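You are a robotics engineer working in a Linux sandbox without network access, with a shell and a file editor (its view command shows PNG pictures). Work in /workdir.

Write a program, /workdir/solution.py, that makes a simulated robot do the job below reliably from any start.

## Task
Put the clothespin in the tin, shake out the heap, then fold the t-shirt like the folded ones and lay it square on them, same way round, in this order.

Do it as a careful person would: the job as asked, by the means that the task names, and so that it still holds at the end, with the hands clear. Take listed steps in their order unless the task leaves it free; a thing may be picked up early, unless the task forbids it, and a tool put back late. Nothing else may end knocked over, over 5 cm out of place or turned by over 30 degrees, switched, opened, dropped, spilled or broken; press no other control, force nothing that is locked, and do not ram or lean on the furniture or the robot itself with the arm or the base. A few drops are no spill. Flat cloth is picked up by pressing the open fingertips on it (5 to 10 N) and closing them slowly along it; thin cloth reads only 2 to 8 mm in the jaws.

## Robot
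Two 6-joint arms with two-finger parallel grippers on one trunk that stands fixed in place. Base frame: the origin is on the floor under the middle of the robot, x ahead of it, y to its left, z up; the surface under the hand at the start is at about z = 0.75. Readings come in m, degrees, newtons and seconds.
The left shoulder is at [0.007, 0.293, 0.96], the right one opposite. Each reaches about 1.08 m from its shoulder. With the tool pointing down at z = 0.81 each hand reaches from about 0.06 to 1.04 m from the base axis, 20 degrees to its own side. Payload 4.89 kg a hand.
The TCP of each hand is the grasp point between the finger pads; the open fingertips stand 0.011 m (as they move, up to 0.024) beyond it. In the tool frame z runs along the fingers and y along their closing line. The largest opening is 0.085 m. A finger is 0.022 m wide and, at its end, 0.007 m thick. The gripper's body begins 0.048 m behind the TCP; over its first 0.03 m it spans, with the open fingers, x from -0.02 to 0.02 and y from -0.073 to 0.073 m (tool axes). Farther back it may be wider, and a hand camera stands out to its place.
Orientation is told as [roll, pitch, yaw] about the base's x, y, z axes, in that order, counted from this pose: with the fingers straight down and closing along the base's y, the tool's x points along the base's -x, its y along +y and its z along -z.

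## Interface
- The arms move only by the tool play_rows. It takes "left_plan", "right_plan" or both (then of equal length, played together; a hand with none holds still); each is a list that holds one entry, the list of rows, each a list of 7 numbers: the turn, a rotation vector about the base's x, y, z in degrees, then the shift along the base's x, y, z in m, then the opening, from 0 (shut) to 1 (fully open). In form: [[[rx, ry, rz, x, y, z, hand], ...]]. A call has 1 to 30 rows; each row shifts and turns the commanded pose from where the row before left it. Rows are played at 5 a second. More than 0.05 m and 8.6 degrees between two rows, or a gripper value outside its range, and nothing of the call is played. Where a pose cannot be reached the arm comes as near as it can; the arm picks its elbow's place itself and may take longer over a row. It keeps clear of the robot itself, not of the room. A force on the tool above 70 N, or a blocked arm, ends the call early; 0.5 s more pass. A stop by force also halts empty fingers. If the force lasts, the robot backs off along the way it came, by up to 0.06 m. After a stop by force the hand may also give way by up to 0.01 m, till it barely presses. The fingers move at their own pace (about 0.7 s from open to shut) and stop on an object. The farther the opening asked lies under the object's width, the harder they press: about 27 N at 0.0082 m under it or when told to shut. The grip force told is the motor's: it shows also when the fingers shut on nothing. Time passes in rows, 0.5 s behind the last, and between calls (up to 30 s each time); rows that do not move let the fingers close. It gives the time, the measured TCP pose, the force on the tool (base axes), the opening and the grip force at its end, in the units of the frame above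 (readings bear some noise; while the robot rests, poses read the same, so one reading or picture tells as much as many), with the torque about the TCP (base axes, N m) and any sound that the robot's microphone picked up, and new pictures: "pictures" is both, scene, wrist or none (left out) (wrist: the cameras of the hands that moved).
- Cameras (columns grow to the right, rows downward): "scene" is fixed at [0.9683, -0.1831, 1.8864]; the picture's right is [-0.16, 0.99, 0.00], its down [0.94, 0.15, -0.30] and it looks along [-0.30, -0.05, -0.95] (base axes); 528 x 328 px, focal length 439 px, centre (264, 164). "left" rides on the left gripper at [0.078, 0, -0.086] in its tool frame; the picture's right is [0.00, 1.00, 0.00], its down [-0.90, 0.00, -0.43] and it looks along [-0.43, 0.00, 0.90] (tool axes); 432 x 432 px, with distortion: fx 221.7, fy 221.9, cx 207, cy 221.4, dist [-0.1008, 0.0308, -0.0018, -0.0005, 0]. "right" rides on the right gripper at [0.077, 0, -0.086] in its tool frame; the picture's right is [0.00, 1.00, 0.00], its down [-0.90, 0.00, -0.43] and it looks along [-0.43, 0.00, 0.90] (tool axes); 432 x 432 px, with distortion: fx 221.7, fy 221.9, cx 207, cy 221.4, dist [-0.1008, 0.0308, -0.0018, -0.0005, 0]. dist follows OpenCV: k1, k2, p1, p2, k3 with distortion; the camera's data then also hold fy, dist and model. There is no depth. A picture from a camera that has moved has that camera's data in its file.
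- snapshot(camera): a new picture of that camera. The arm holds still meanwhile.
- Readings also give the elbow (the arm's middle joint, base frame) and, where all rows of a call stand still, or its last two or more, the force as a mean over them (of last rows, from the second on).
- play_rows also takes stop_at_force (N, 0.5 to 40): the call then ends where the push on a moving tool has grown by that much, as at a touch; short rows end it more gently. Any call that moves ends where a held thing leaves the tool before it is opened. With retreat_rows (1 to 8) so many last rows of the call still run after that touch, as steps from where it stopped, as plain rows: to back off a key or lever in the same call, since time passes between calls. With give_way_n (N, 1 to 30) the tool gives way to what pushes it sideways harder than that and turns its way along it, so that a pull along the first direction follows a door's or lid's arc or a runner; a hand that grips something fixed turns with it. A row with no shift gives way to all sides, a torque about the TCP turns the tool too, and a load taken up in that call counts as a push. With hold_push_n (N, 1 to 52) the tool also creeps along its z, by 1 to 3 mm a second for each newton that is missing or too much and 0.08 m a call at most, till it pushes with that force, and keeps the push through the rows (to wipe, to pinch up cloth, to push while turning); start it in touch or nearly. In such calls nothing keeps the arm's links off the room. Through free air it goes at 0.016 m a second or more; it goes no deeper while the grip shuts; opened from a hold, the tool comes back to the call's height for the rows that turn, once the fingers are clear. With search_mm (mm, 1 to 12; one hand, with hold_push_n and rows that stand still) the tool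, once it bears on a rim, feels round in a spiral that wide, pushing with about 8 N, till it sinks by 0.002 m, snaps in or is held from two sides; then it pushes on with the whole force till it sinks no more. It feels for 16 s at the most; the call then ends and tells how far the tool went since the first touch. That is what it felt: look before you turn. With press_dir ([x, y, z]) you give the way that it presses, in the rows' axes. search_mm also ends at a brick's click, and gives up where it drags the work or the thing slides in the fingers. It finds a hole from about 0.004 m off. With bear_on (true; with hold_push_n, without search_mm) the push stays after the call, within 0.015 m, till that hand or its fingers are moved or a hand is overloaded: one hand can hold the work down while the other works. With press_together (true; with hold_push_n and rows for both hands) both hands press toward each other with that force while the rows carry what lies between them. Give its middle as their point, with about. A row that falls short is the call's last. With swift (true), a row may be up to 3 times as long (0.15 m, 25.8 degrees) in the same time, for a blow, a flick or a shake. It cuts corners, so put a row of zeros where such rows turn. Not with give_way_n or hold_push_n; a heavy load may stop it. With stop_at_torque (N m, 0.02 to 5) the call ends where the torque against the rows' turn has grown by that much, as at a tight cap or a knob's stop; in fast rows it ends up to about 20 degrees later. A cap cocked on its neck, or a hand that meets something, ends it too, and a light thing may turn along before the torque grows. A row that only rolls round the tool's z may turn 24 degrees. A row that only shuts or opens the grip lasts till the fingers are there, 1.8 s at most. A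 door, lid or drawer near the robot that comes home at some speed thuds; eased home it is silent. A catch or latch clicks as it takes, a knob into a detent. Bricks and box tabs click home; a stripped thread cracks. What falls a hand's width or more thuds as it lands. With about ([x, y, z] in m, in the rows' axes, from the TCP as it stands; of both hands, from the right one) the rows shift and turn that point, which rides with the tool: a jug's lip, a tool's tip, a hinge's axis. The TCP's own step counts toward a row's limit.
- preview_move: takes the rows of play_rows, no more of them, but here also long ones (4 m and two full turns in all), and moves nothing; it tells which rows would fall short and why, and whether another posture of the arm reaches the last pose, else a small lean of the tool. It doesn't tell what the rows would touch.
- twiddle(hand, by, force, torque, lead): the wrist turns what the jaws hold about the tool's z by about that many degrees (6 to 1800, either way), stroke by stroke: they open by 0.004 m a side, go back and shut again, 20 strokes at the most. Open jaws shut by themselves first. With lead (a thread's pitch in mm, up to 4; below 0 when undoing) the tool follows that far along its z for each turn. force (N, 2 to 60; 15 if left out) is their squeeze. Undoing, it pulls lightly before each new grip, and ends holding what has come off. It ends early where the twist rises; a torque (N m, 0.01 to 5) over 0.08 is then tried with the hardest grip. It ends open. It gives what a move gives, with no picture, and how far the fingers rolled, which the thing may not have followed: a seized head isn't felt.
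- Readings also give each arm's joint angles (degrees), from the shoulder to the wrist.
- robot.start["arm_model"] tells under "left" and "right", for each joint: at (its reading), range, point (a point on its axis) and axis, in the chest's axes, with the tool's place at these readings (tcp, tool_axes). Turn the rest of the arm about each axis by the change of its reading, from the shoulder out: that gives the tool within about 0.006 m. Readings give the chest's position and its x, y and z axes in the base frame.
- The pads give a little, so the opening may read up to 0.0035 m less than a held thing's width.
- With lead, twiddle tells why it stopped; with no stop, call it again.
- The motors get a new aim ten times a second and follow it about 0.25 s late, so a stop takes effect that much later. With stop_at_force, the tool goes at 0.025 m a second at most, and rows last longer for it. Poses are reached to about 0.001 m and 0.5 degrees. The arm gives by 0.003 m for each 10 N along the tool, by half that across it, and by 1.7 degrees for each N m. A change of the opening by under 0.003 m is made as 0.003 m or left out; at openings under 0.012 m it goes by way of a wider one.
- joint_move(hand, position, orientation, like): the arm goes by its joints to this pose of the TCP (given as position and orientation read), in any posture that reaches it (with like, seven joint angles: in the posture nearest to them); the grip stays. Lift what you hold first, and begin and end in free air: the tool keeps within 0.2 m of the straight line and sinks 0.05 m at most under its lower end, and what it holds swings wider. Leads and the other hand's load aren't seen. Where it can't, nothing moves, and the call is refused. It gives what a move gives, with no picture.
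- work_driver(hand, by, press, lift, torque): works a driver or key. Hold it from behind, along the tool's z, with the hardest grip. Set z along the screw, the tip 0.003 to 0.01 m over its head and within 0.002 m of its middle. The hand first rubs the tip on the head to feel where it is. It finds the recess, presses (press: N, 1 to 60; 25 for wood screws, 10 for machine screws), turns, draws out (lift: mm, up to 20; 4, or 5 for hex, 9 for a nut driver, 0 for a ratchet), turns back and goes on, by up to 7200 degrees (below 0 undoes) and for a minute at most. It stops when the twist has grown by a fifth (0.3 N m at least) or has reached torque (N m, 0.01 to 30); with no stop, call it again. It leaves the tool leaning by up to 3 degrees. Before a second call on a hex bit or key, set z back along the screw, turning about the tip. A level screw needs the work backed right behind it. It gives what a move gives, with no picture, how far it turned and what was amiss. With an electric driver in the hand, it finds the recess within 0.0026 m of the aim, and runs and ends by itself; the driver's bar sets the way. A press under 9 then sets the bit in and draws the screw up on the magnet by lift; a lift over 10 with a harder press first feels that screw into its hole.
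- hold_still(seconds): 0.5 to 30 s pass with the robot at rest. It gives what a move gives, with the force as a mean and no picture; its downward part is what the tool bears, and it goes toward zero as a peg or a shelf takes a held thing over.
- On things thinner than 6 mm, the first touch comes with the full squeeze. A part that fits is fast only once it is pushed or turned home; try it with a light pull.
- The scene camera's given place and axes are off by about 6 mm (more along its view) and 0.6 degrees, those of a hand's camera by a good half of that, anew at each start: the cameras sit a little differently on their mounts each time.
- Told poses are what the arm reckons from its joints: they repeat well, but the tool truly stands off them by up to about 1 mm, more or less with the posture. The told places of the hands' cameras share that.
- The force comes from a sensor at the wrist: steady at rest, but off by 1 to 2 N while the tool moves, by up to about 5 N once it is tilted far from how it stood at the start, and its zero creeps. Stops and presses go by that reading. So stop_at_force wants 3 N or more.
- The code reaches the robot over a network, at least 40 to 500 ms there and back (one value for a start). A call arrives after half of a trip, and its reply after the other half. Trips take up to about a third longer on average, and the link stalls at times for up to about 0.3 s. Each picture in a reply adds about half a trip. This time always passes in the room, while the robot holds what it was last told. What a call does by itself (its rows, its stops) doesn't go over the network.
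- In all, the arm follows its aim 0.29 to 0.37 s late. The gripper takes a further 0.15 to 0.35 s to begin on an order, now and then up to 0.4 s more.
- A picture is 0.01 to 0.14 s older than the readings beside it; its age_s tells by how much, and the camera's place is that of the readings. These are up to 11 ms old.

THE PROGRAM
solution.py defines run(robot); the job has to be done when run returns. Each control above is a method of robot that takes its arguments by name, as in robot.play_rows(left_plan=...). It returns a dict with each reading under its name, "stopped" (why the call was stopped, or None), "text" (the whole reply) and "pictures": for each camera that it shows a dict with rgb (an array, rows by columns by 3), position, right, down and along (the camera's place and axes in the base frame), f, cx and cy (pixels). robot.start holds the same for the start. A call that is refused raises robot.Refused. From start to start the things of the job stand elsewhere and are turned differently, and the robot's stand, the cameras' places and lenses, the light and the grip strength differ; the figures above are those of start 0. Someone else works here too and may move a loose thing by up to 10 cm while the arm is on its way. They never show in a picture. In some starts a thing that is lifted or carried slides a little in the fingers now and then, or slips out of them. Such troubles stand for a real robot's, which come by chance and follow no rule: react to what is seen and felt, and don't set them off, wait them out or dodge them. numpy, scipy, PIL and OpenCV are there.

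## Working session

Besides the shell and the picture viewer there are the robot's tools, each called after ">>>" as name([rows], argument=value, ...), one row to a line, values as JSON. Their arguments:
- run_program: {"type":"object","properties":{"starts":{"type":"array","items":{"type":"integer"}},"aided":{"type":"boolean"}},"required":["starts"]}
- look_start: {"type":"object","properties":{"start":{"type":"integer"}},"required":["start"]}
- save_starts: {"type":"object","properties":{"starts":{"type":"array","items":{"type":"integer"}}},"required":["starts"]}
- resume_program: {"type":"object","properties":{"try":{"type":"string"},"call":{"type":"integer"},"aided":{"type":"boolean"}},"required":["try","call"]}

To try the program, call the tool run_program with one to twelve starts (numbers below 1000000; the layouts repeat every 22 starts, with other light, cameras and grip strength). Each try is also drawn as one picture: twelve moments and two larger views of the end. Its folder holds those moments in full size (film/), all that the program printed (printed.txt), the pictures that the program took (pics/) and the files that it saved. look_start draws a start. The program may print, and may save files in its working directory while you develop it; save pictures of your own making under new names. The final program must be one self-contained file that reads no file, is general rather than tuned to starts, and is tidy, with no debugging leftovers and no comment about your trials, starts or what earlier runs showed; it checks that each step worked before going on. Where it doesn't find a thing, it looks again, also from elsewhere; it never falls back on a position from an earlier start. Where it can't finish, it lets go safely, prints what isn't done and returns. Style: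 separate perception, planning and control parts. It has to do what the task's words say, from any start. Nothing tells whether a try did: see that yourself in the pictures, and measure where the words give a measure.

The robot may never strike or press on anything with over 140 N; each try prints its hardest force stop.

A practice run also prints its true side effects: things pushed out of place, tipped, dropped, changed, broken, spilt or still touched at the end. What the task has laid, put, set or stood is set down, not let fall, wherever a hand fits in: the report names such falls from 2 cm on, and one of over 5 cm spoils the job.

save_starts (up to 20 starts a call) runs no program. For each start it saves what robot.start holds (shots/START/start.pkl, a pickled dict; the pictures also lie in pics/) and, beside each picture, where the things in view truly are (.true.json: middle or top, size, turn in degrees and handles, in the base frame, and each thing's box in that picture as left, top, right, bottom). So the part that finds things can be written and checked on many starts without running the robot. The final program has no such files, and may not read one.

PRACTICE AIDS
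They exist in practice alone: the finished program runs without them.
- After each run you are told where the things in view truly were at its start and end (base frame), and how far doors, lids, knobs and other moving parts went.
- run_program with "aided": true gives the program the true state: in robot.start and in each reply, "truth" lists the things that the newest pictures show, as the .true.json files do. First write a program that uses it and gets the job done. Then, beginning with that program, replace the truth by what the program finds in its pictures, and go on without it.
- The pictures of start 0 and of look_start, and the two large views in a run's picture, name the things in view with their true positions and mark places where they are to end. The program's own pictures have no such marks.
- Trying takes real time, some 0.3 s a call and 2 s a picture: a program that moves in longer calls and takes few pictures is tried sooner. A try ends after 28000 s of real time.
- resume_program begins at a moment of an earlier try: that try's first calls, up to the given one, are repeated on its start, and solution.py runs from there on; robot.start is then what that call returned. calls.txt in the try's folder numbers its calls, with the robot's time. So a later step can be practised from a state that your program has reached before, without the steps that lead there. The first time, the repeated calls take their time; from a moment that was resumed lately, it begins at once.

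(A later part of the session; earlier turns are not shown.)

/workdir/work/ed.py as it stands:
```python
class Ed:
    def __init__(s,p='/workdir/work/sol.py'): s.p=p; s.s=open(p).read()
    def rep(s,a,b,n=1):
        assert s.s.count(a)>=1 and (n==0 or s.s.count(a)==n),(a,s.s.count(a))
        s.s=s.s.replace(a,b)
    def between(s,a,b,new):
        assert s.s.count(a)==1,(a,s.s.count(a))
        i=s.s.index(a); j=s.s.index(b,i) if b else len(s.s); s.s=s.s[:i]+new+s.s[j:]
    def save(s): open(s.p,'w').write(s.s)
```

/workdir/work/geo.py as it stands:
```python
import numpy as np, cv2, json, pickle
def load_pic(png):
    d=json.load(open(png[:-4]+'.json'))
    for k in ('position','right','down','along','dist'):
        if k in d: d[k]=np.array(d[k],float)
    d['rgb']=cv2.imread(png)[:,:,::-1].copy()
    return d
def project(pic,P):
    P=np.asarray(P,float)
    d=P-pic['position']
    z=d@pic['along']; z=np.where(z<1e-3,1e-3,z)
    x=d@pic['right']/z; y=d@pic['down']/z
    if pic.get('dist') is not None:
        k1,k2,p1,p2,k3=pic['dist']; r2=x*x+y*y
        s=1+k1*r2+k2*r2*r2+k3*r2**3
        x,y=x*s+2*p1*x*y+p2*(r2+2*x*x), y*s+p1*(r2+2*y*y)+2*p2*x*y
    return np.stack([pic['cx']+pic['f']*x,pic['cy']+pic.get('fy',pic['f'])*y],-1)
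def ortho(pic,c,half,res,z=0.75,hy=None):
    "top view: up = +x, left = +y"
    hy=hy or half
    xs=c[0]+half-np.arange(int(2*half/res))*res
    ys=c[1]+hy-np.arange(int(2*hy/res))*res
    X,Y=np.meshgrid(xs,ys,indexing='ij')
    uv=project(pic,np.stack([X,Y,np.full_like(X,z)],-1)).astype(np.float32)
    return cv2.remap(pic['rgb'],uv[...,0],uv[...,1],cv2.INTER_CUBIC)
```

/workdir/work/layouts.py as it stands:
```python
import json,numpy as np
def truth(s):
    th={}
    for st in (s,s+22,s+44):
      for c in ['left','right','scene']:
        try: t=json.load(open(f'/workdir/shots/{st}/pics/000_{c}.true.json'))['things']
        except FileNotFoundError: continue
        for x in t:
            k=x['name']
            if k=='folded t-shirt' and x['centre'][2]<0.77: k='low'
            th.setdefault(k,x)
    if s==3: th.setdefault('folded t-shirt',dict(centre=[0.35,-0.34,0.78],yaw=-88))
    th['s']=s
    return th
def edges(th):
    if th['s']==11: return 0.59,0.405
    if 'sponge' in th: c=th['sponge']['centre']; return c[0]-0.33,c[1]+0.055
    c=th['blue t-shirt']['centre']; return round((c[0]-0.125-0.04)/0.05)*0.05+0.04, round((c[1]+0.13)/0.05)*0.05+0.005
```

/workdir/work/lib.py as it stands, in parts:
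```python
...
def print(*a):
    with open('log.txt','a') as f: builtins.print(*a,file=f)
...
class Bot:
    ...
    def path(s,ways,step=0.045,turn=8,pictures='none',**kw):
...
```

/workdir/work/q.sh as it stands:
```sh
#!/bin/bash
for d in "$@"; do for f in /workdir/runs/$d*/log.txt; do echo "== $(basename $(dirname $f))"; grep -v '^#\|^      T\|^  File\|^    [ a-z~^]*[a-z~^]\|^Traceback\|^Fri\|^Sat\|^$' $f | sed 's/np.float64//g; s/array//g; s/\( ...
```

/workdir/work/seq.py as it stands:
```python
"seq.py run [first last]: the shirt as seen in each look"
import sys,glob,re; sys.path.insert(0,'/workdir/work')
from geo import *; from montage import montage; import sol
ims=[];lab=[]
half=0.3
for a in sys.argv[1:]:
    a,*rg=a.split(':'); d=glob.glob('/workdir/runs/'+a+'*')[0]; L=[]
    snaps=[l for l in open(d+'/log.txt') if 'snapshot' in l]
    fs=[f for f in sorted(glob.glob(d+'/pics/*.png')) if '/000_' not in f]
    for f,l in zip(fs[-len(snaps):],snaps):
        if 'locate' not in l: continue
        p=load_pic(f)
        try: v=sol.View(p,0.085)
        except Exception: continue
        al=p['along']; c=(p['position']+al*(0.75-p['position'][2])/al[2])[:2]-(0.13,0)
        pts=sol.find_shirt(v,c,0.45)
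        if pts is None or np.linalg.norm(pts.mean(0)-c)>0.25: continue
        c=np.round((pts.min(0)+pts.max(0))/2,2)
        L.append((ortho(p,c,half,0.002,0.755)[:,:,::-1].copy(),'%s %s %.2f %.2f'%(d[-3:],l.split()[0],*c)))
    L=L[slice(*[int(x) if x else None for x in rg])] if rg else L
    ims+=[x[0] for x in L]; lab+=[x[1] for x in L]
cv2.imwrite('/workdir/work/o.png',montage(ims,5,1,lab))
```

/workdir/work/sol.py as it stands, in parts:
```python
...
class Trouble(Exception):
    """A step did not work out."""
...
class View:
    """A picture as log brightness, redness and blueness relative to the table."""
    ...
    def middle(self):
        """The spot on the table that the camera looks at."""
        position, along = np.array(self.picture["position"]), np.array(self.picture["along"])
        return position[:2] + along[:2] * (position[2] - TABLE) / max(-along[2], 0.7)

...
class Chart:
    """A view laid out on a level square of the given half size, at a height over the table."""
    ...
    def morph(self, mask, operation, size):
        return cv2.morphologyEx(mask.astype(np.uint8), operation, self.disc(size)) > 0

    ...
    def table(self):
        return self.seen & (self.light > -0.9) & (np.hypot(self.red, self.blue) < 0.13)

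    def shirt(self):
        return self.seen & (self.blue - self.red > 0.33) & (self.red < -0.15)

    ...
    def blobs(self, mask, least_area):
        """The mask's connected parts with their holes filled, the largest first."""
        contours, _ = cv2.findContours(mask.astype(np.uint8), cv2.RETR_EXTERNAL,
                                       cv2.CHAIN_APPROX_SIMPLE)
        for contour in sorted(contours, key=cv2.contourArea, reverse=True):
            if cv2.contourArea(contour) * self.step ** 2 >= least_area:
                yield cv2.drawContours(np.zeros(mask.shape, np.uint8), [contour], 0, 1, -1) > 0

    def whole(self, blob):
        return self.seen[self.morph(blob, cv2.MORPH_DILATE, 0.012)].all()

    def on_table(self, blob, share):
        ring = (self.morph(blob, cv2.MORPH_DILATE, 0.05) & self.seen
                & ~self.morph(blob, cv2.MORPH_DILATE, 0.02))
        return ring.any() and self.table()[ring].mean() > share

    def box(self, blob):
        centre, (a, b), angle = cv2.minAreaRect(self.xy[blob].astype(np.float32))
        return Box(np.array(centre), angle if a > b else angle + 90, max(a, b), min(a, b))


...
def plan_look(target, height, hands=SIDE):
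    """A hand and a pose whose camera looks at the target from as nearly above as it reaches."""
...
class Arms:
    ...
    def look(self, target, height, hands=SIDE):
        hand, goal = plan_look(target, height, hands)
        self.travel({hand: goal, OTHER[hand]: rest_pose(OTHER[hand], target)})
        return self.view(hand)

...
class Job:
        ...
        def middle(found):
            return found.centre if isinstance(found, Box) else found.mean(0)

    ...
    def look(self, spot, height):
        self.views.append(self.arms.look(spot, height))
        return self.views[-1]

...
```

```bash
cd /workdir && python3 - <<'E'
import sys; sys.path.insert(0,'/workdir/work')
import sol,pickle,numpy as np,cv2
from layouts import *
ims=[]
for s in range(60):
    try: st=pickle.load(open(f'/workdir/shots/{s}/start.pkl','rb'))
    except FileNotFoundError: continue
    th=truth(s%22); c=np.array(th['blue t-shirt']['centre'][:2]); out=[]
    for cam,p in st['pictures'].items():
        try: v=sol.View(p,None if cam=='scene' else 0.085)
        except sol.Trouble: continue
        ch=sol.Chart(v,v.middle(),0.7,0.002,0.003)
        for b in ch.blobs(ch.shirt(),0.02):
            if ch.whole(b) and ch.on_table(b,0.15):
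                d=np.linalg.norm(ch.xy[b].mean(0)-c); bx=ch.box(b)
                ring=(ch.morph(b,cv2.MORPH_DILATE,0.05)&ch.seen&~ch.morph(b,cv2.MORPH_DILATE,0.02))
                if d>0.1 or s<8: out.append('%s%s d%.2f a%.3f %.2fx%.2f L%.2f r%.2f b%.2f ring%.2f'%('FALSE ' if d>0.1 else '',cam[0],d,b.sum()*9e-6,bx.length,bx.width,np.median(ch.light[b]),np.median(ch.red[b]),np.median(ch.blue[b]),ch.table()[ring].mean()))
    if out: print(s,out)
    if s in(6,18,19): ims.append(st['pictures']['scene']['rgb'][:,:,::-1])
cv2.imwrite('work/o.png',np.hstack(ims))
E
```

```text
0 ['s d0.01 a0.030 0.21x0.19 L-0.50 r-0.42 b0.26 ring0.89', 'FALSE s d0.78 a0.024 0.20x0.15 L0.08 r-0.38 b0.32 ring0.22']
1 ['s d0.01 a0.031 0.21x0.20 L-0.41 r-0.41 b0.26 ring1.00']
2 ['s d0.02 a0.030 0.24x0.18 L-0.47 r-0.41 b0.25 ring0.75', 'l d0.00 a0.031 0.25x0.17 L-0.45 r-0.40 b0.25 ring0.83']
3 ['s d0.01 a0.028 0.24x0.16 L-0.54 r-0.40 b0.25 ring0.94', 'FALSE s d0.34 a0.023 0.23x0.16 L-0.28 r-0.38 b0.29 ring0.42']
4 ['s d0.00 a0.031 0.23x0.17 L-0.45 r-0.41 b0.26 ring0.81', 'FALSE s d0.93 a0.023 0.17x0.16 L0.14 r-0.35 b0.31 ring0.77']
5 ['s d0.02 a0.028 0.23x0.16 L-0.59 r-0.40 b0.25 ring1.00', 'l d0.01 a0.031 0.24x0.17 L-0.48 r-0.41 b0.26 ring1.00']
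6 ['FALSE s d0.64 a0.032 0.23x0.16 L0.04 r-0.36 b0.32 ring0.30', 's d0.02 a0.031 0.21x0.20 L-0.47 r-0.41 b0.26 ring0.81', 'l d0.01 a0.030 0.24x0.16 L-0.45 r-0.40 b0.26 ring0.84']
7 ['s d0.01 a0.030 0.21x0.19 L-0.51 r-0.41 b0.26 ring0.88', 'l d0.01 a0.030 0.23x0.18 L-0.50 r-0.41 b0.26 ring1.00']
9 ['FALSE s d0.37 a0.026 0.19x0.17 L0.01 r-0.37 b0.32 ring0.28']
11 ['FALSE s d0.83 a0.027 0.20x0.16 L0.02 r-0.37 b0.31 ring0.24']
12 ['FALSE s d0.62 a0.026 0.21x0.15 L0.03 r-0.34 b0.29 ring0.26']
14 ['FALSE s d0.59 a0.023 0.17x0.16 L0.12 r-0.34 b0.30 ring0.75']
15 ['FALSE s d0.52 a0.032 0.22x0.18 L-0.03 r-0.34 b0.32 ring0.31']
17 ['FALSE s d0.59 a0.030 0.22x0.17 L0.01 r-0.34 b0.30 ring0.31']
18 ['FALSE s d0.92 a0.033 0.23x0.17 L0.05 r-0.37 b0.31 ring0.36']
19 ['FALSE s d0.74 a0.029 0.21x0.18 L0.07 r-0.38 b0.33 ring0.47', 'FALSE s d0.36 a0.029 0.22x0.16 L-0.06 r-0.40 b0.33 ring0.15']
23 ['FALSE s d0.59 a0.022 0.17x0.15 L0.05 r-0.32 b0.25 ring0.32']
24 ['FALSE s d0.74 a0.023 0.17x0.17 L0.04 r-0.37 b0.32 ring0.35']
26 ['FALSE s d0.61 a0.023 0.18x0.16 L0.13 r-0.36 b0.31 ring0.61']
28 ['FALSE s d0.59 a0.021 0.17x0.15 L0.08 r-0.37 b0.33 ring0.61']
29 ['FALSE s d0.13 a0.024 0.18x0.17 L-0.14 r-0.40 b0.33 ring0.63']
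30 ['FALSE s d0.35 a0.027 0.22x0.16 L-0.14 r-0.40 b0.32 ring0.23', 'FALSE s d0.52 a0.021 0.18x0.15 L0.02 r-0.37 b0.32 ring0.54']
31 ['FALSE s d0.44 a0.028 0.19x0.18 L0.06 r-0.37 b0.31 ring0.55']
34 ['FALSE s d1.09 a0.037 0.24x0.18 L-0.30 r-0.40 b0.33 ring0.20']
35 ['FALSE s d0.65 a0.028 0.20x0.17 L0.15 r-0.37 b0.26 ring0.44']
38 ['FALSE s d0.64 a0.040 0.26x0.19 L-0.02 r-0.35 b0.32 ring0.26']
41 ['FALSE s d0.47 a0.036 0.25x0.18 L-0.07 r-0.38 b0.32 ring0.15', 'FALSE s d0.72 a0.030 0.22x0.17 L0.01 r-0.38 b0.32 ring0.17']
42 ['FALSE s d0.40 a0.029 0.21x0.16 L-0.02 r-0.33 b0.30 ring0.26']
44 ['FALSE s d0.54 a0.039 0.25x0.19 L-0.08 r-0.32 b0.26 ring0.19']
46 ['FALSE s d0.34 a0.024 0.20x0.15 L-0.19 r-0.39 b0.32 ring0.16', 'FALSE s d0.68 a0.023 0.18x0.16 L0.01 r-0.37 b0.32 ring0.34']
47 ['FALSE s d0.81 a0.036 0.27x0.19 L-0.15 r-0.39 b0.32 ring0.18', 'FALSE l d0.74 a0.021 0.21x0.18 L-0.77 r-0.51 b0.19 ring0.43']
48 ['FALSE s d0.29 a0.095 0.42x0.30 L-0.07 r-0.37 b0.29 ring0.25', 'FALSE s d0.84 a0.026 0.18x0.17 L0.14 r-0.36 b0.25 ring0.68', 'FALSE s d0.71 a0.022 0.17x0.16 L-0.08 r-0.37 b0.30 ring0.45']
49 ['FALSE s d0.52 a0.021 0.17x0.15 L0.07 r-0.34 b0.27 ring0.68']
52 ['FALSE s d0.49 a0.028 0.20x0.17 L0.00 r-0.37 b0.33 ring0.28']
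53 ['FALSE s d0.89 a0.027 0.20x0.16 L0.09 r-0.38 b0.32 ring0.35']
56 ['FALSE s d0.67 a0.025 0.18x0.17 L0.10 r-0.37 b0.31 ring0.43', 'FALSE s d0.93 a0.021 0.17x0.15 L-0.16 r-0.37 b0.30 ring0.17']
57 ['FALSE s d0.77 a0.023 0.18x0.16 L0.04 r-0.38 b0.32 ring0.23']
58 ['FALSE s d0.45 a0.029 0.20x0.17 L-0.08 r-0.39 b0.32 ring0.23']
```

View /workdir/work/o.png

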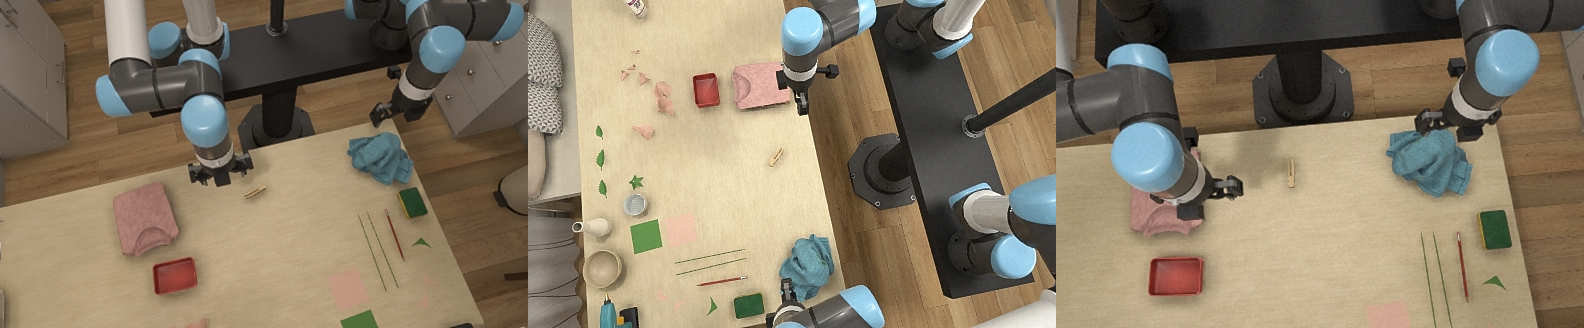

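```bash
cd /workdir && python3 - <<'E'
import sys; sys.path.insert(0,'/workdir/work')
import sol,pickle,numpy as np,cv2,glob
from geo import *
st=pickle.load(open('/workdir/shots/47/start.pkl','rb'))
cv2.imwrite('work/o.png',np.hstack([st['pictures']['left']['rgb'][:,:,::-1],cv2.resize(st['pictures']['scene']['rgb'][:,:,::-1],(695,432))]))
R=[]
for f in glob.glob('runs/033*/pics/*.png')[::3]:
    if 'scene' in f: continue
    p=load_pic(f)
    try: v=sol.View(p,0.085)
    except Exception: continue
    ch=sol.Chart(v,v.middle(),0.5,0.002,0.003)
    for b in ch.blobs(ch.shirt(),0.02):
        if ch.whole(b) and ch.on_table(b,0.15): R.append((b.sum()*9e-6,np.median(ch.light[b]),np.median(ch.red[b]),np.median(ch.blue[b])))
R=np.array(R); print(len(R)); print(np.percentile(R,[0,5,50,95,100],axis=0).round(3))
E
```

```text
20
[[ 0.028 -0.78  -0.433  0.23 ]
 [ 0.028 -0.488 -0.43   0.24 ]
 [ 0.034 -0.408 -0.409  0.261]
 [ 0.126 -0.257 -0.392  0.274]
 [ 0.136 -0.228 -0.392  0.275]]
```

View /workdir/work/o.png

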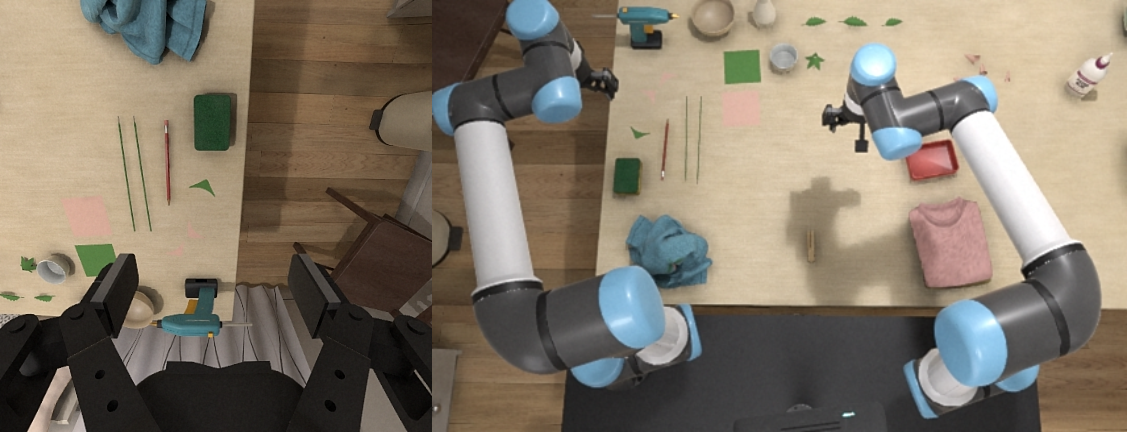

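```bash
cd /workdir && cat > /tmp/e.py <<'E'
import sys; sys.path.insert(0,'/workdir/work')
from ed import Ed
e=Ed()
e.rep('''        if chart.whole(blob) and chart.on_table(blob, 0.15):
            return chart.xy[blob]
''','''        hue, light = np.median((chart.red + chart.blue)[blob]), np.median(chart.light[blob])
        teal, pale = hue < -0.27, hue > -0.1 and light > -0.25
        if not (teal or pale) and chart.whole(blob) and chart.on_table(blob, 0.15):
            return chart.xy[blob]
''')
e.rep('''            for rise in (0, 0.1):
                view = self.look(spot, height + rise)
''','''            for rise in (0, 0.1):
                if not plan_look(spot, height + rise):
                    break
                view = self.look(spot, height + rise)
''')
e.rep('''    if not options:
        raise Trouble("no camera gets a view of the spot")
    return min(options, key=lambda option: option[0])[1:]
''','''    return min(options, key=lambda option: option[0])[1:] if options else None
''')
e.rep('''        hand, goal = plan_look(target, height, hands)
''','''        plan = plan_look(target, height, hands)
        if not plan:
            raise Trouble("no camera gets a view of the spot")
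        hand, goal = plan
''')
e.save()
E
python3 /tmp/e.py; python3 -c "
import sys; sys.path.insert(0,'work'); import sol, numpy as np
print([ (s, bool(sol.plan_look(np.array(s),0.55))) for s in sol.Job.LOOKOUTS])"; python3 -m pyflakes work/sol.py 2>&1 | head; for s in 133 152 157 162 165 141; do echo $s $((s%22)); done
```

```text
[((0.6, 0.0), True), ((0.6, -0.45), True), ((0.6, 0.45), True), ((0.4, -0.3), True), ((0.4, 0.6), True), ((0.85, -0.3), True), ((0.85, 0.3), True), ((0.7, -0.75), True), ((0.7, 0.75), True), ((0.4, 0.1), True)]
python3.13: No module named pyflakes
133 1
152 20
157 3
162 8
165 11
141 9
```

>>> run_program(starts=[133,152,157,162,165,141], aided=true)

```text
start 133: the program ran to its end; ended at 170 s after 89 calls; force stops 1, the hardest at 96 N; side effects: none; picture: runs/036_start133/film.png
truly, at the start (base frame, m): clothespin middle [0.676, -0.416, 0.758], turned 114.0 degrees; peg tin top [0.867, -0.736, 0.754], turned -91.0 degrees; blue t-shirt middle [0.644, -0.066, 0.782], its own corners (two of the hem, then the upper outer ends) [[0.648, -0.145, 0.751], [0.64, -0.073, 0.751], [0.742, -0.017, 0.751], [0.567, -0.121, 0.751]], the middle of its top edge [0.667, 0.018, 0.755], 21% lying open; folded t-shirt middle [0.66, -0.756, 0.781], turned -89.0 degrees; folded t-shirt middle [0.659, -0.765, 0.76], turned -92.0 degrees; sponge middle [0.82, 0.05, 0.766]
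truly, at the end (base frame, m): clothespin middle [0.864, -0.737, 0.762], turned 89.0 degrees; peg tin top [0.867, -0.736, 0.754], turned -91.0 degrees; blue t-shirt middle [0.749, -0.365, 0.757], its own corners (two of the hem, then the upper outer ends) [[0.549, -0.516, 0.752], [0.524, -0.323, 0.769], [0.815, -0.304, 0.765], [0.837, -0.5, 0.762]], the middle of its top edge [0.942, -0.318, 0.752], 70% lying open

start 152: the program ran to its end; ended at 268 s after 134 calls; force stops 0; side effects: none; picture: runs/036_start152/film.png
truly, at the start (base frame, m): clothespin middle [0.441, 0.399, 0.758], turned -19.0 degrees; peg tin top [0.664, 0.12, 0.754], turned -93.0 degrees; blue t-shirt middle [0.402, 0.773, 0.782], its own corners (two of the hem, then the upper outer ends) [[0.413, 0.695, 0.751], [0.399, 0.766, 0.751], [0.495, 0.831, 0.751], [0.33, 0.712, 0.751]], the middle of its top edge [0.417, 0.859, 0.755], 21% lying open; folded t-shirt middle [0.447, 0.009, 0.781], turned -83.0 degrees; folded t-shirt middle [0.449, 0.004, 0.76], turned -86.0 degrees; tin middle [0.664, 0.12, 0.767], turned -93.0 degrees
truly, at the end (base frame, m): clothespin middle [0.666, 0.121, 0.762], turned -94.0 degrees; peg tin top [0.664, 0.12, 0.754], turned -93.0 degrees; blue t-shirt middle [0.466, 0.021, 0.807], its own corners (two of the hem, then the upper outer ends) [[0.566, 0.093, 0.752], [0.514, -0.035, 0.813], [0.385, -0.037, 0.808], [0.513, 0.146, 0.751]], the middle of its top edge [0.56, -0.049, 0.812], 26% lying open; glue bottle collar middle [0.88, -0.345, 0.9], turned -128.0 degrees; tin middle [0.664, 0.12, 0.767], turned -93.0 degrees; glue bottle middle [0.88, -0.345, 0.827], turned -128.0 degrees
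truly, parts that move: glue gun trigger slides from 0 (shut) to 12 (open) mm: -0 at the start, -0 to -0 on the way, -0 at the end

start 157: the program ran to its end; ended at 58 s after 30 calls; force stops 0; side effects: none; picture: runs/036_start157/film.png
truly, at the start (base frame, m): clothespin middle [0.339, -0.027, 0.758], turned -178.0 degrees; peg tin top [0.568, -0.342, 0.754], turned -79.0 degrees; blue t-shirt middle [0.319, 0.332, 0.782], its own corners (two of the hem, then the upper outer ends) [[0.346, 0.257, 0.751], [0.318, 0.325, 0.751], [0.4, 0.407, 0.751], [0.261, 0.258, 0.751]], the middle of its top edge [0.317, 0.419, 0.755], 21% lying open; sponge middle [0.52, 0.45, 0.766]; pencil middle [0.6, 0.36, 0.754], turned -2.0 degrees; rose stem middle [0.63, 0.305, 0.752], turned 2.0 degrees; rose stem middle [0.63, 0.27, 0.752], turned 0.0 degrees; paper offcut middle [0.651, 0.433, 0.75], its own corners [[0.631, 0.44, 0.75], [0.647, 0.403, 0.75], [0.65, 0.402, 0.75], [0.67, 0.458, 0.75]], 100% lying open; paper square middle [0.72, 0.16, 0.751], its own corners [[0.667, 0.206, 0.75], [0.674, 0.107, 0.751], [0.773, 0.113, 0.75], [0.766, 0.213, 0.751]], 100% lying open; paper calyx middle [0.86, -0.04, 0.766], its own corners [[0.838, -0.019, 0.75], [0.834, -0.054, 0.75], [0.865, -0.07, 0.75], [0.873, -0.013, 0.75]], 100% lying open; glue dish middle [0.86, 0.045, 0.768], turned -90.0 degrees; wide three-petal cone middle [0.732, -0.304, 0.768], its own corners [[0.697, -0.27, 0.766], [0.704, -0.343, 0.759], [0.723, -0.343, 0.78], [0.758, -0.298, 0.753]], 49% lying open; tin middle [0.568, -0.342, 0.767], turned -79.0 degrees; flattened three-petal cone middle [0.809, -0.214, 0.762], its own corners [[0.801, -0.193, 0.751], [0.774,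 -0.242, 0.75], [0.86, -0.258, 0.755], [0.805, -0.192, 0.753]], 62% lying open; paper offcut middle [0.757, 0.412, 0.75], its own corners [[0.727, 0.401, 0.75], [0.729, 0.398, 0.75], [0.77, 0.396, 0.75], [0.773, 0.439, 0.75]], 100% lying open
truly, at the end (base frame, m): clothespin middle [0.566, -0.343, 0.762], turned 100.0 degrees; peg tin top [0.568, -0.342, 0.754], turned -79.0 degrees; blue t-shirt middle [0.319, 0.332, 0.782], its own corners (two of the hem, then the upper outer ends) [[0.346, 0.257, 0.751], [0.318, 0.325, 0.751], [0.4, 0.407, 0.751], [0.261, 0.258, 0.751]], the middle of its top edge [0.317, 0.419, 0.755], 21% lying open; sponge middle [0.52, 0.45, 0.766]; tin middle [0.568, -0.342, 0.767], turned -79.0 degrees; pencil middle [0.6, 0.36, 0.754], turned -2.0 degrees; folded t-shirt middle [0.352, -0.376, 0.781], turned -81.0 degrees; paper offcut middle [0.651, 0.433, 0.75], its own corners [[0.631, 0.44, 0.75], [0.647, 0.403, 0.75], [0.65, 0.402, 0.75], [0.67, 0.458, 0.75]], 100% lying open; rose stem middle [0.63, 0.305, 0.752], turned 2.0 degrees; folded t-shirt middle [0.354, -0.379, 0.76], turned -84.0 degrees; rose stem middle [0.63, 0.27, 0.752], turned 0.0 degrees; narrow three-petal cone middle [0.729, -0.386, 0.777], its own corners [[0.703, -0.357, 0.752], [0.717, -0.424, 0.752], [0.754, -0.414, 0.752], [0.759, -0.359, 0.751]], 67% lying open; wide three-petal cone middle [0.732, -0.304, 0.768], its own corners [[0.697, -0.27, 0.766], [0.704, -0.343, 0.759], [0.723, -0.343, 0.78], [0.758, -0.298, 0.753]], 49% lying open; paper offcut middle [0.757, 0.412, 0.75], its own corners [[0.727, 0.401, 0.75], [0.729, 0.398, 0.75], [0.77, 0.396, 0.75], [0.773, 0.439, 0.75]], 100% lying open; wide two-petal cone middle [0.796, -0.436, 0.761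], its own corners [[0.766, -0.428, 0.773], [0.786, -0.463, 0.751], [0.797, -0.47, 0.765], [0.814, -0.421, 0.754]], 47% lying open; paper offcut middle [0.808, 0.366, 0.75], its own corners [[0.783, 0.384, 0.75], [0.817, 0.335, 0.75], [0.82, 0.337, 0.75], [0.825, 0.378, 0.75]], 100% lying open
truly, parts that move: hot glue stick slides from 0 (shut) to 70 (open) mm: 0 at the start, 0 to 0 on the way, 0 at the end

start 162: the program ran to its end; ended at 163 s after 100 calls; force stops 0; side effects: none; picture: runs/036_start162/film.png
truly, at the start (base frame, m): clothespin middle [0.524, -0.11, 0.758], turned 43.0 degrees; peg tin top [0.754, -0.453, 0.754], turned -90.0 degrees; blue t-shirt middle [0.508, 0.245, 0.782], its own corners (two of the hem, then the upper outer ends) [[0.511, 0.166, 0.751], [0.504, 0.238, 0.751], [0.607, 0.293, 0.751], [0.43, 0.191, 0.751]], the middle of its top edge [0.532, 0.328, 0.755], 21% lying open; sponge middle [0.72, 0.35, 0.766]; pencil middle [0.8, 0.26, 0.754], turned -2.0 degrees; paper offcut middle [0.851, 0.333, 0.75], its own corners [[0.831, 0.34, 0.75], [0.847, 0.303, 0.75], [0.85, 0.302, 0.75], [0.87, 0.358, 0.75]], 100% lying open; rose stem middle [0.83, 0.205, 0.752], turned 2.0 degrees; rose stem middle [0.83, 0.17, 0.752], turned 0.0 degrees; folded t-shirt middle [0.552, -0.513, 0.781], turned -83.0 degrees; folded t-shirt middle [0.554, -0.517, 0.76], turned -85.0 degrees
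truly, at the end (base frame, m): clothespin middle [0.749, -0.455, 0.762], turned 90.0 degrees; peg tin top [0.754, -0.453, 0.754], turned -90.0 degrees; blue t-shirt middle [0.687, -0.143, 0.756], its own corners (two of the hem, then the upper outer ends) [[0.498, -0.321, 0.753], [0.47, -0.121, 0.764], [0.775, -0.02, 0.766], [0.793, -0.302, 0.761]], the middle of its top edge [0.874, -0.081, 0.752], 76% lying open; sponge middle [0.72, 0.35, 0.766]; pencil middle [0.8, 0.26, 0.754], turned -2.0 degrees

start 165: the program ran to its end; ended at 236 s after 117 calls; force stops 0; side effects: none; picture: runs/036_start165/film.png
truly, at the start (base frame, m): clothespin middle [0.766, -0.137, 0.758], turned -111.0 degrees; peg tin top [0.962, -0.431, 0.754], turned -93.0 degrees; blue t-shirt middle [0.713, 0.232, 0.782], its own corners (two of the hem, then the upper outer ends) [[0.738, 0.157, 0.751], [0.711, 0.225, 0.751], [0.796, 0.305, 0.751], [0.653, 0.16, 0.751]], the middle of its top edge [0.714, 0.319, 0.755], 21% lying open; sponge middle [0.92, 0.35, 0.766]; pencil middle [1.0, 0.26, 0.754], turned -2.0 degrees; folded t-shirt middle [0.748, -0.482, 0.781], turned -85.0 degrees
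truly, at the end (base frame, m): clothespin middle [0.964, -0.433, 0.762], turned -93.0 degrees; peg tin top [0.962, -0.431, 0.754], turned -93.0 degrees; blue t-shirt middle [0.805, -0.078, 0.758], its own corners (two of the hem, then the upper outer ends) [[0.933, -0.28, 0.755], [0.749, -0.292, 0.761], [0.697, 0.008, 0.775], [0.928, 0.038, 0.751]], the middle of its top edge [0.758, 0.096, 0.752], 66% lying open

start 141: the program ran to its end; ended at 260 s after 125 calls; force stops 0; side effects: none; picture: runs/036_start141/film.png
truly, at the start (base frame, m): clothespin middle [0.488, 0.305, 0.758], turned 102.0 degrees; peg tin top [0.711, 0.053, 0.754], turned -91.0 degrees; blue t-shirt middle [0.479, 0.763, 0.782], its own corners (two of the hem, then the upper outer ends) [[0.478, 0.683, 0.751], [0.475, 0.756, 0.751], [0.581, 0.805, 0.751], [0.399, 0.713, 0.751]], the middle of its top edge [0.507, 0.845, 0.755], 20% lying open; folded t-shirt middle [0.506, -0.065, 0.781], turned -85.0 degrees; folded t-shirt middle [0.508, -0.071, 0.76], turned -87.0 degrees; tin middle [0.711, 0.053, 0.767], turned -91.0 degrees; rose stem middle [0.78, 0.62, 0.752], turned 0.0 degrees; pencil middle [0.75, 0.71, 0.754], turned -2.0 degrees; sponge middle [0.67, 0.8, 0.766]; rose stem middle [0.78, 0.655, 0.752], turned 2.0 degrees; wide three-petal cone middle [0.882, 0.046, 0.768], its own corners [[0.847, 0.08, 0.766], [0.855, 0.007, 0.759], [0.873, 0.007, 0.78], [0.908, 0.052, 0.753]], 49% lying open; narrow three-petal cone middle [0.879, -0.036, 0.777], its own corners [[0.853, -0.007, 0.752], [0.867, -0.074, 0.752], [0.904, -0.064, 0.752], [0.91, -0.009, 0.751]], 67% lying open
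truly, at the end (base frame, m): clothespin middle [0.71, 0.052, 0.762], turned 90.0 degrees; peg tin top [0.711, 0.053, 0.754], turned -91.0 degrees; blue t-shirt middle [0.492, -0.079, 0.806], its own corners (two of the hem, then the upper outer ends) [[0.574, 0.01, 0.802], [0.57, -0.123, 0.807], [0.474, -0.182, 0.817], [0.51, 0.01, 0.801]], the middle of its top edge [0.604, -0.092, 0.793], 30% lying open; glue nozzle middle [0.93, -0.396, 0.919], turned to 120.0 degrees (shut 0.0, open 120.0); folded t-shirt middle [0.506, -0.065, 0.781], turned -85.0 degrees; glue bottle collar middle [0.93, -0.396, 0.9], turned -128.0 degrees; folded t-shirt middle [0.508, -0.071, 0.76], turned -87.0 degrees
truly, parts that move: glue gun trigger slides from 0 (shut) to 12 (open) mm: -0 at the start, -0 to -0 on the way, -0 at the end; glue nozzle turns from 0 (shut) to 120 (open) degrees: 120 at the start, 120 to 120 on the way, 120 at the end
```

```bash
cd /workdir; bash work/q.sh 036 | grep -v "stopped in row"; python3 work/seq.py 036_start133:2: 036_start152:2: 036_start162:2: 036_start165:2: 036_start141:2:
```

```text
== 036_start133
  * set VARIANT ('twist', 'fold')
  * pile Box(centre=([ 0.655, -0.759]), angle=(1.908), length=(0.210), width=(0.173)) 0.040
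  * no hem 0.029
  * body Box(centre=([ 0.671, -0.41 ]), angle=(1.146), length=(0.284), width=(0.321)) area 0.096 False
  * body Box(centre=([ 0.733, -0.344]), angle=(5.043), length=(0.411), width=(0.319)) area 0.134 False
      > left hand out of reach, approached as far as the arm can: row 1 (row 1: the arm would meet the other arm; short by 0.013 m and 1.0 degrees)
      > left hand out of reach, approached as far as the arm can: row 14 (row 14: the arm would meet the other arm; short by 0.03 m and 8.0 degrees)
      > right hand out of reach, approached as far as the arm can: row 14 (row 14: the arm would meet the other arm; short by 0.01 m and 0.0 degrees)
      > right hand out of reach, approached as far as the arm can: row 16 (row 16: the arm would meet the other arm; short by 0.003 m and 0.0 degrees)
      > left hand out of reach, approached as far as the arm can: row 1 (row 1: the arm would meet the other arm; short by 0.025 m and 1.0 degrees)
sol.Trouble: the hands cannot get there
END Fri Dec 25 19:43:58 2026 wall 496
== 036_start141
  * set VARIANT ('side', 'side')
  * pile Box(centre=([ 0.502, -0.068]), angle=(5.802), length=(0.214), width=(0.177)) 0.040
  * no hem 0.029
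  * no hem 0.033
  * body Box(centre=([0.687, 0.301]), angle=(9.357), length=(0.264), width=(0.319)) area 0.090 False
  * body Box(centre=([0.674, 0.298]), angle=(9.824), length=(0.418), width=(0.320)) area 0.136 False
  * strip Box(centre=([0.671, 0.296]), angle=(9.230), length=(0.420), width=(0.185))
  * packet Box(centre=([0.542, 0.273]), angle=(190.685), length=(0.218), width=(0.195)) fill 0.986
  * packet Box(centre=([0.623, 0.288]), angle=(-14.354), length=(0.220), width=(0.191)) fill 0.937
  * pile Box(centre=([ 0.502, -0.068]), angle=(6.072), length=(0.215), width=(0.177))
  * packet Box(centre=([ 0.498, -0.08 ]), angle=(9.330), length=(0.205), width=(0.219)) fill 0.975
END Fri Dec 25 19:50:50 2026 wall 908
== 036_start152
  * set VARIANT ('fold', 'fold')
  * pile Box(centre=([0.442, 0.011]), angle=(7.488), length=(0.209), width=(0.172)) 0.041
  * no hem 0.028
  * no hem 0.033
  * body Box(centre=([0.635, 0.349]), angle=(15.203), length=(0.277), width=(0.315)) area 0.093 False
  * body Box(centre=([0.582, 0.392]), angle=(10.492), length=(0.411), width=(0.321)) area 0.134 False
  * strip Box(centre=([0.58 , 0.389]), angle=(10.304), length=(0.421), width=(0.168))
  * packet Box(centre=([0.463, 0.368]), angle=(188.972), length=(0.203), width=(0.168)) fill 0.968
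  * packet Box(centre=([0.53, 0.34]), angle=(-13.534), length=(0.211), width=(0.169)) fill 0.904
  * pile Box(centre=([0.441, 0.011]), angle=(7.636), length=(0.209), width=(0.172))
  * packet Box(centre=([0.463, 0.02 ]), angle=(17.513), length=(0.243), width=(0.164)) fill 0.868
END Fri Dec 25 19:50:23 2026 wall 883
== 036_start157
  * set VARIANT ('twist', 'side')
      > right hand out of reach, approached as far as the arm can: row 16 (row 16: the arm would meet the other arm; short by 0.064 m and 0.0 degrees)
      > left hand out of reach, approached as far as the arm can: row 1 (row 1: the arm would meet the other arm; short by 0.04 m and 0.0 degrees)
      > left hand out of reach, approached as far as the arm can: row 1 (row 1: the arm would meet the other arm; short by 0.034 m and 0.0 degrees)
sol.Trouble: the hands cannot get there
END Fri Dec 25 19:36:38 2026 wall 56
== 036_start162
  * set VARIANT ('side', 'fold')
  * pile Box(centre=([ 0.549, -0.51 ]), angle=(8.815), length=(0.211), width=(0.175)) 0.041
  * no hem 0.028
  * body Box(centre=([ 0.707, -0.139]), angle=(0.639), length=(0.267), width=(0.318)) area 0.090 False
  * body Box(centre=([ 0.683, -0.149]), angle=(10.381), length=(0.415), width=(0.320)) area 0.137 False
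sol.Trouble: a side does not stay folded
END Fri Dec 25 19:44:56 2026 wall 555
== 036_start165
  * set VARIANT ('twist', 'fold')
  * pile Box(centre=([ 0.737, -0.486]), angle=(5.710), length=(0.218), width=(0.179)) 0.040
  * no hem 0.028
  * trouble: the cloth slipped or the hands were held up
  * no hem 0.022
  * body Box(centre=([ 0.798, -0.068]), angle=(229.141), length=(0.359), width=(0.255)) area 0.079 False
  * no hem 0.082
  * body Box(centre=([ 0.825, -0.098]), angle=(91.302), length=(0.403), width=(0.288)) area 0.120 False
sol.Trouble: a side does not stay folded
END Fri Dec 25 19:51:16 2026 wall 934
```

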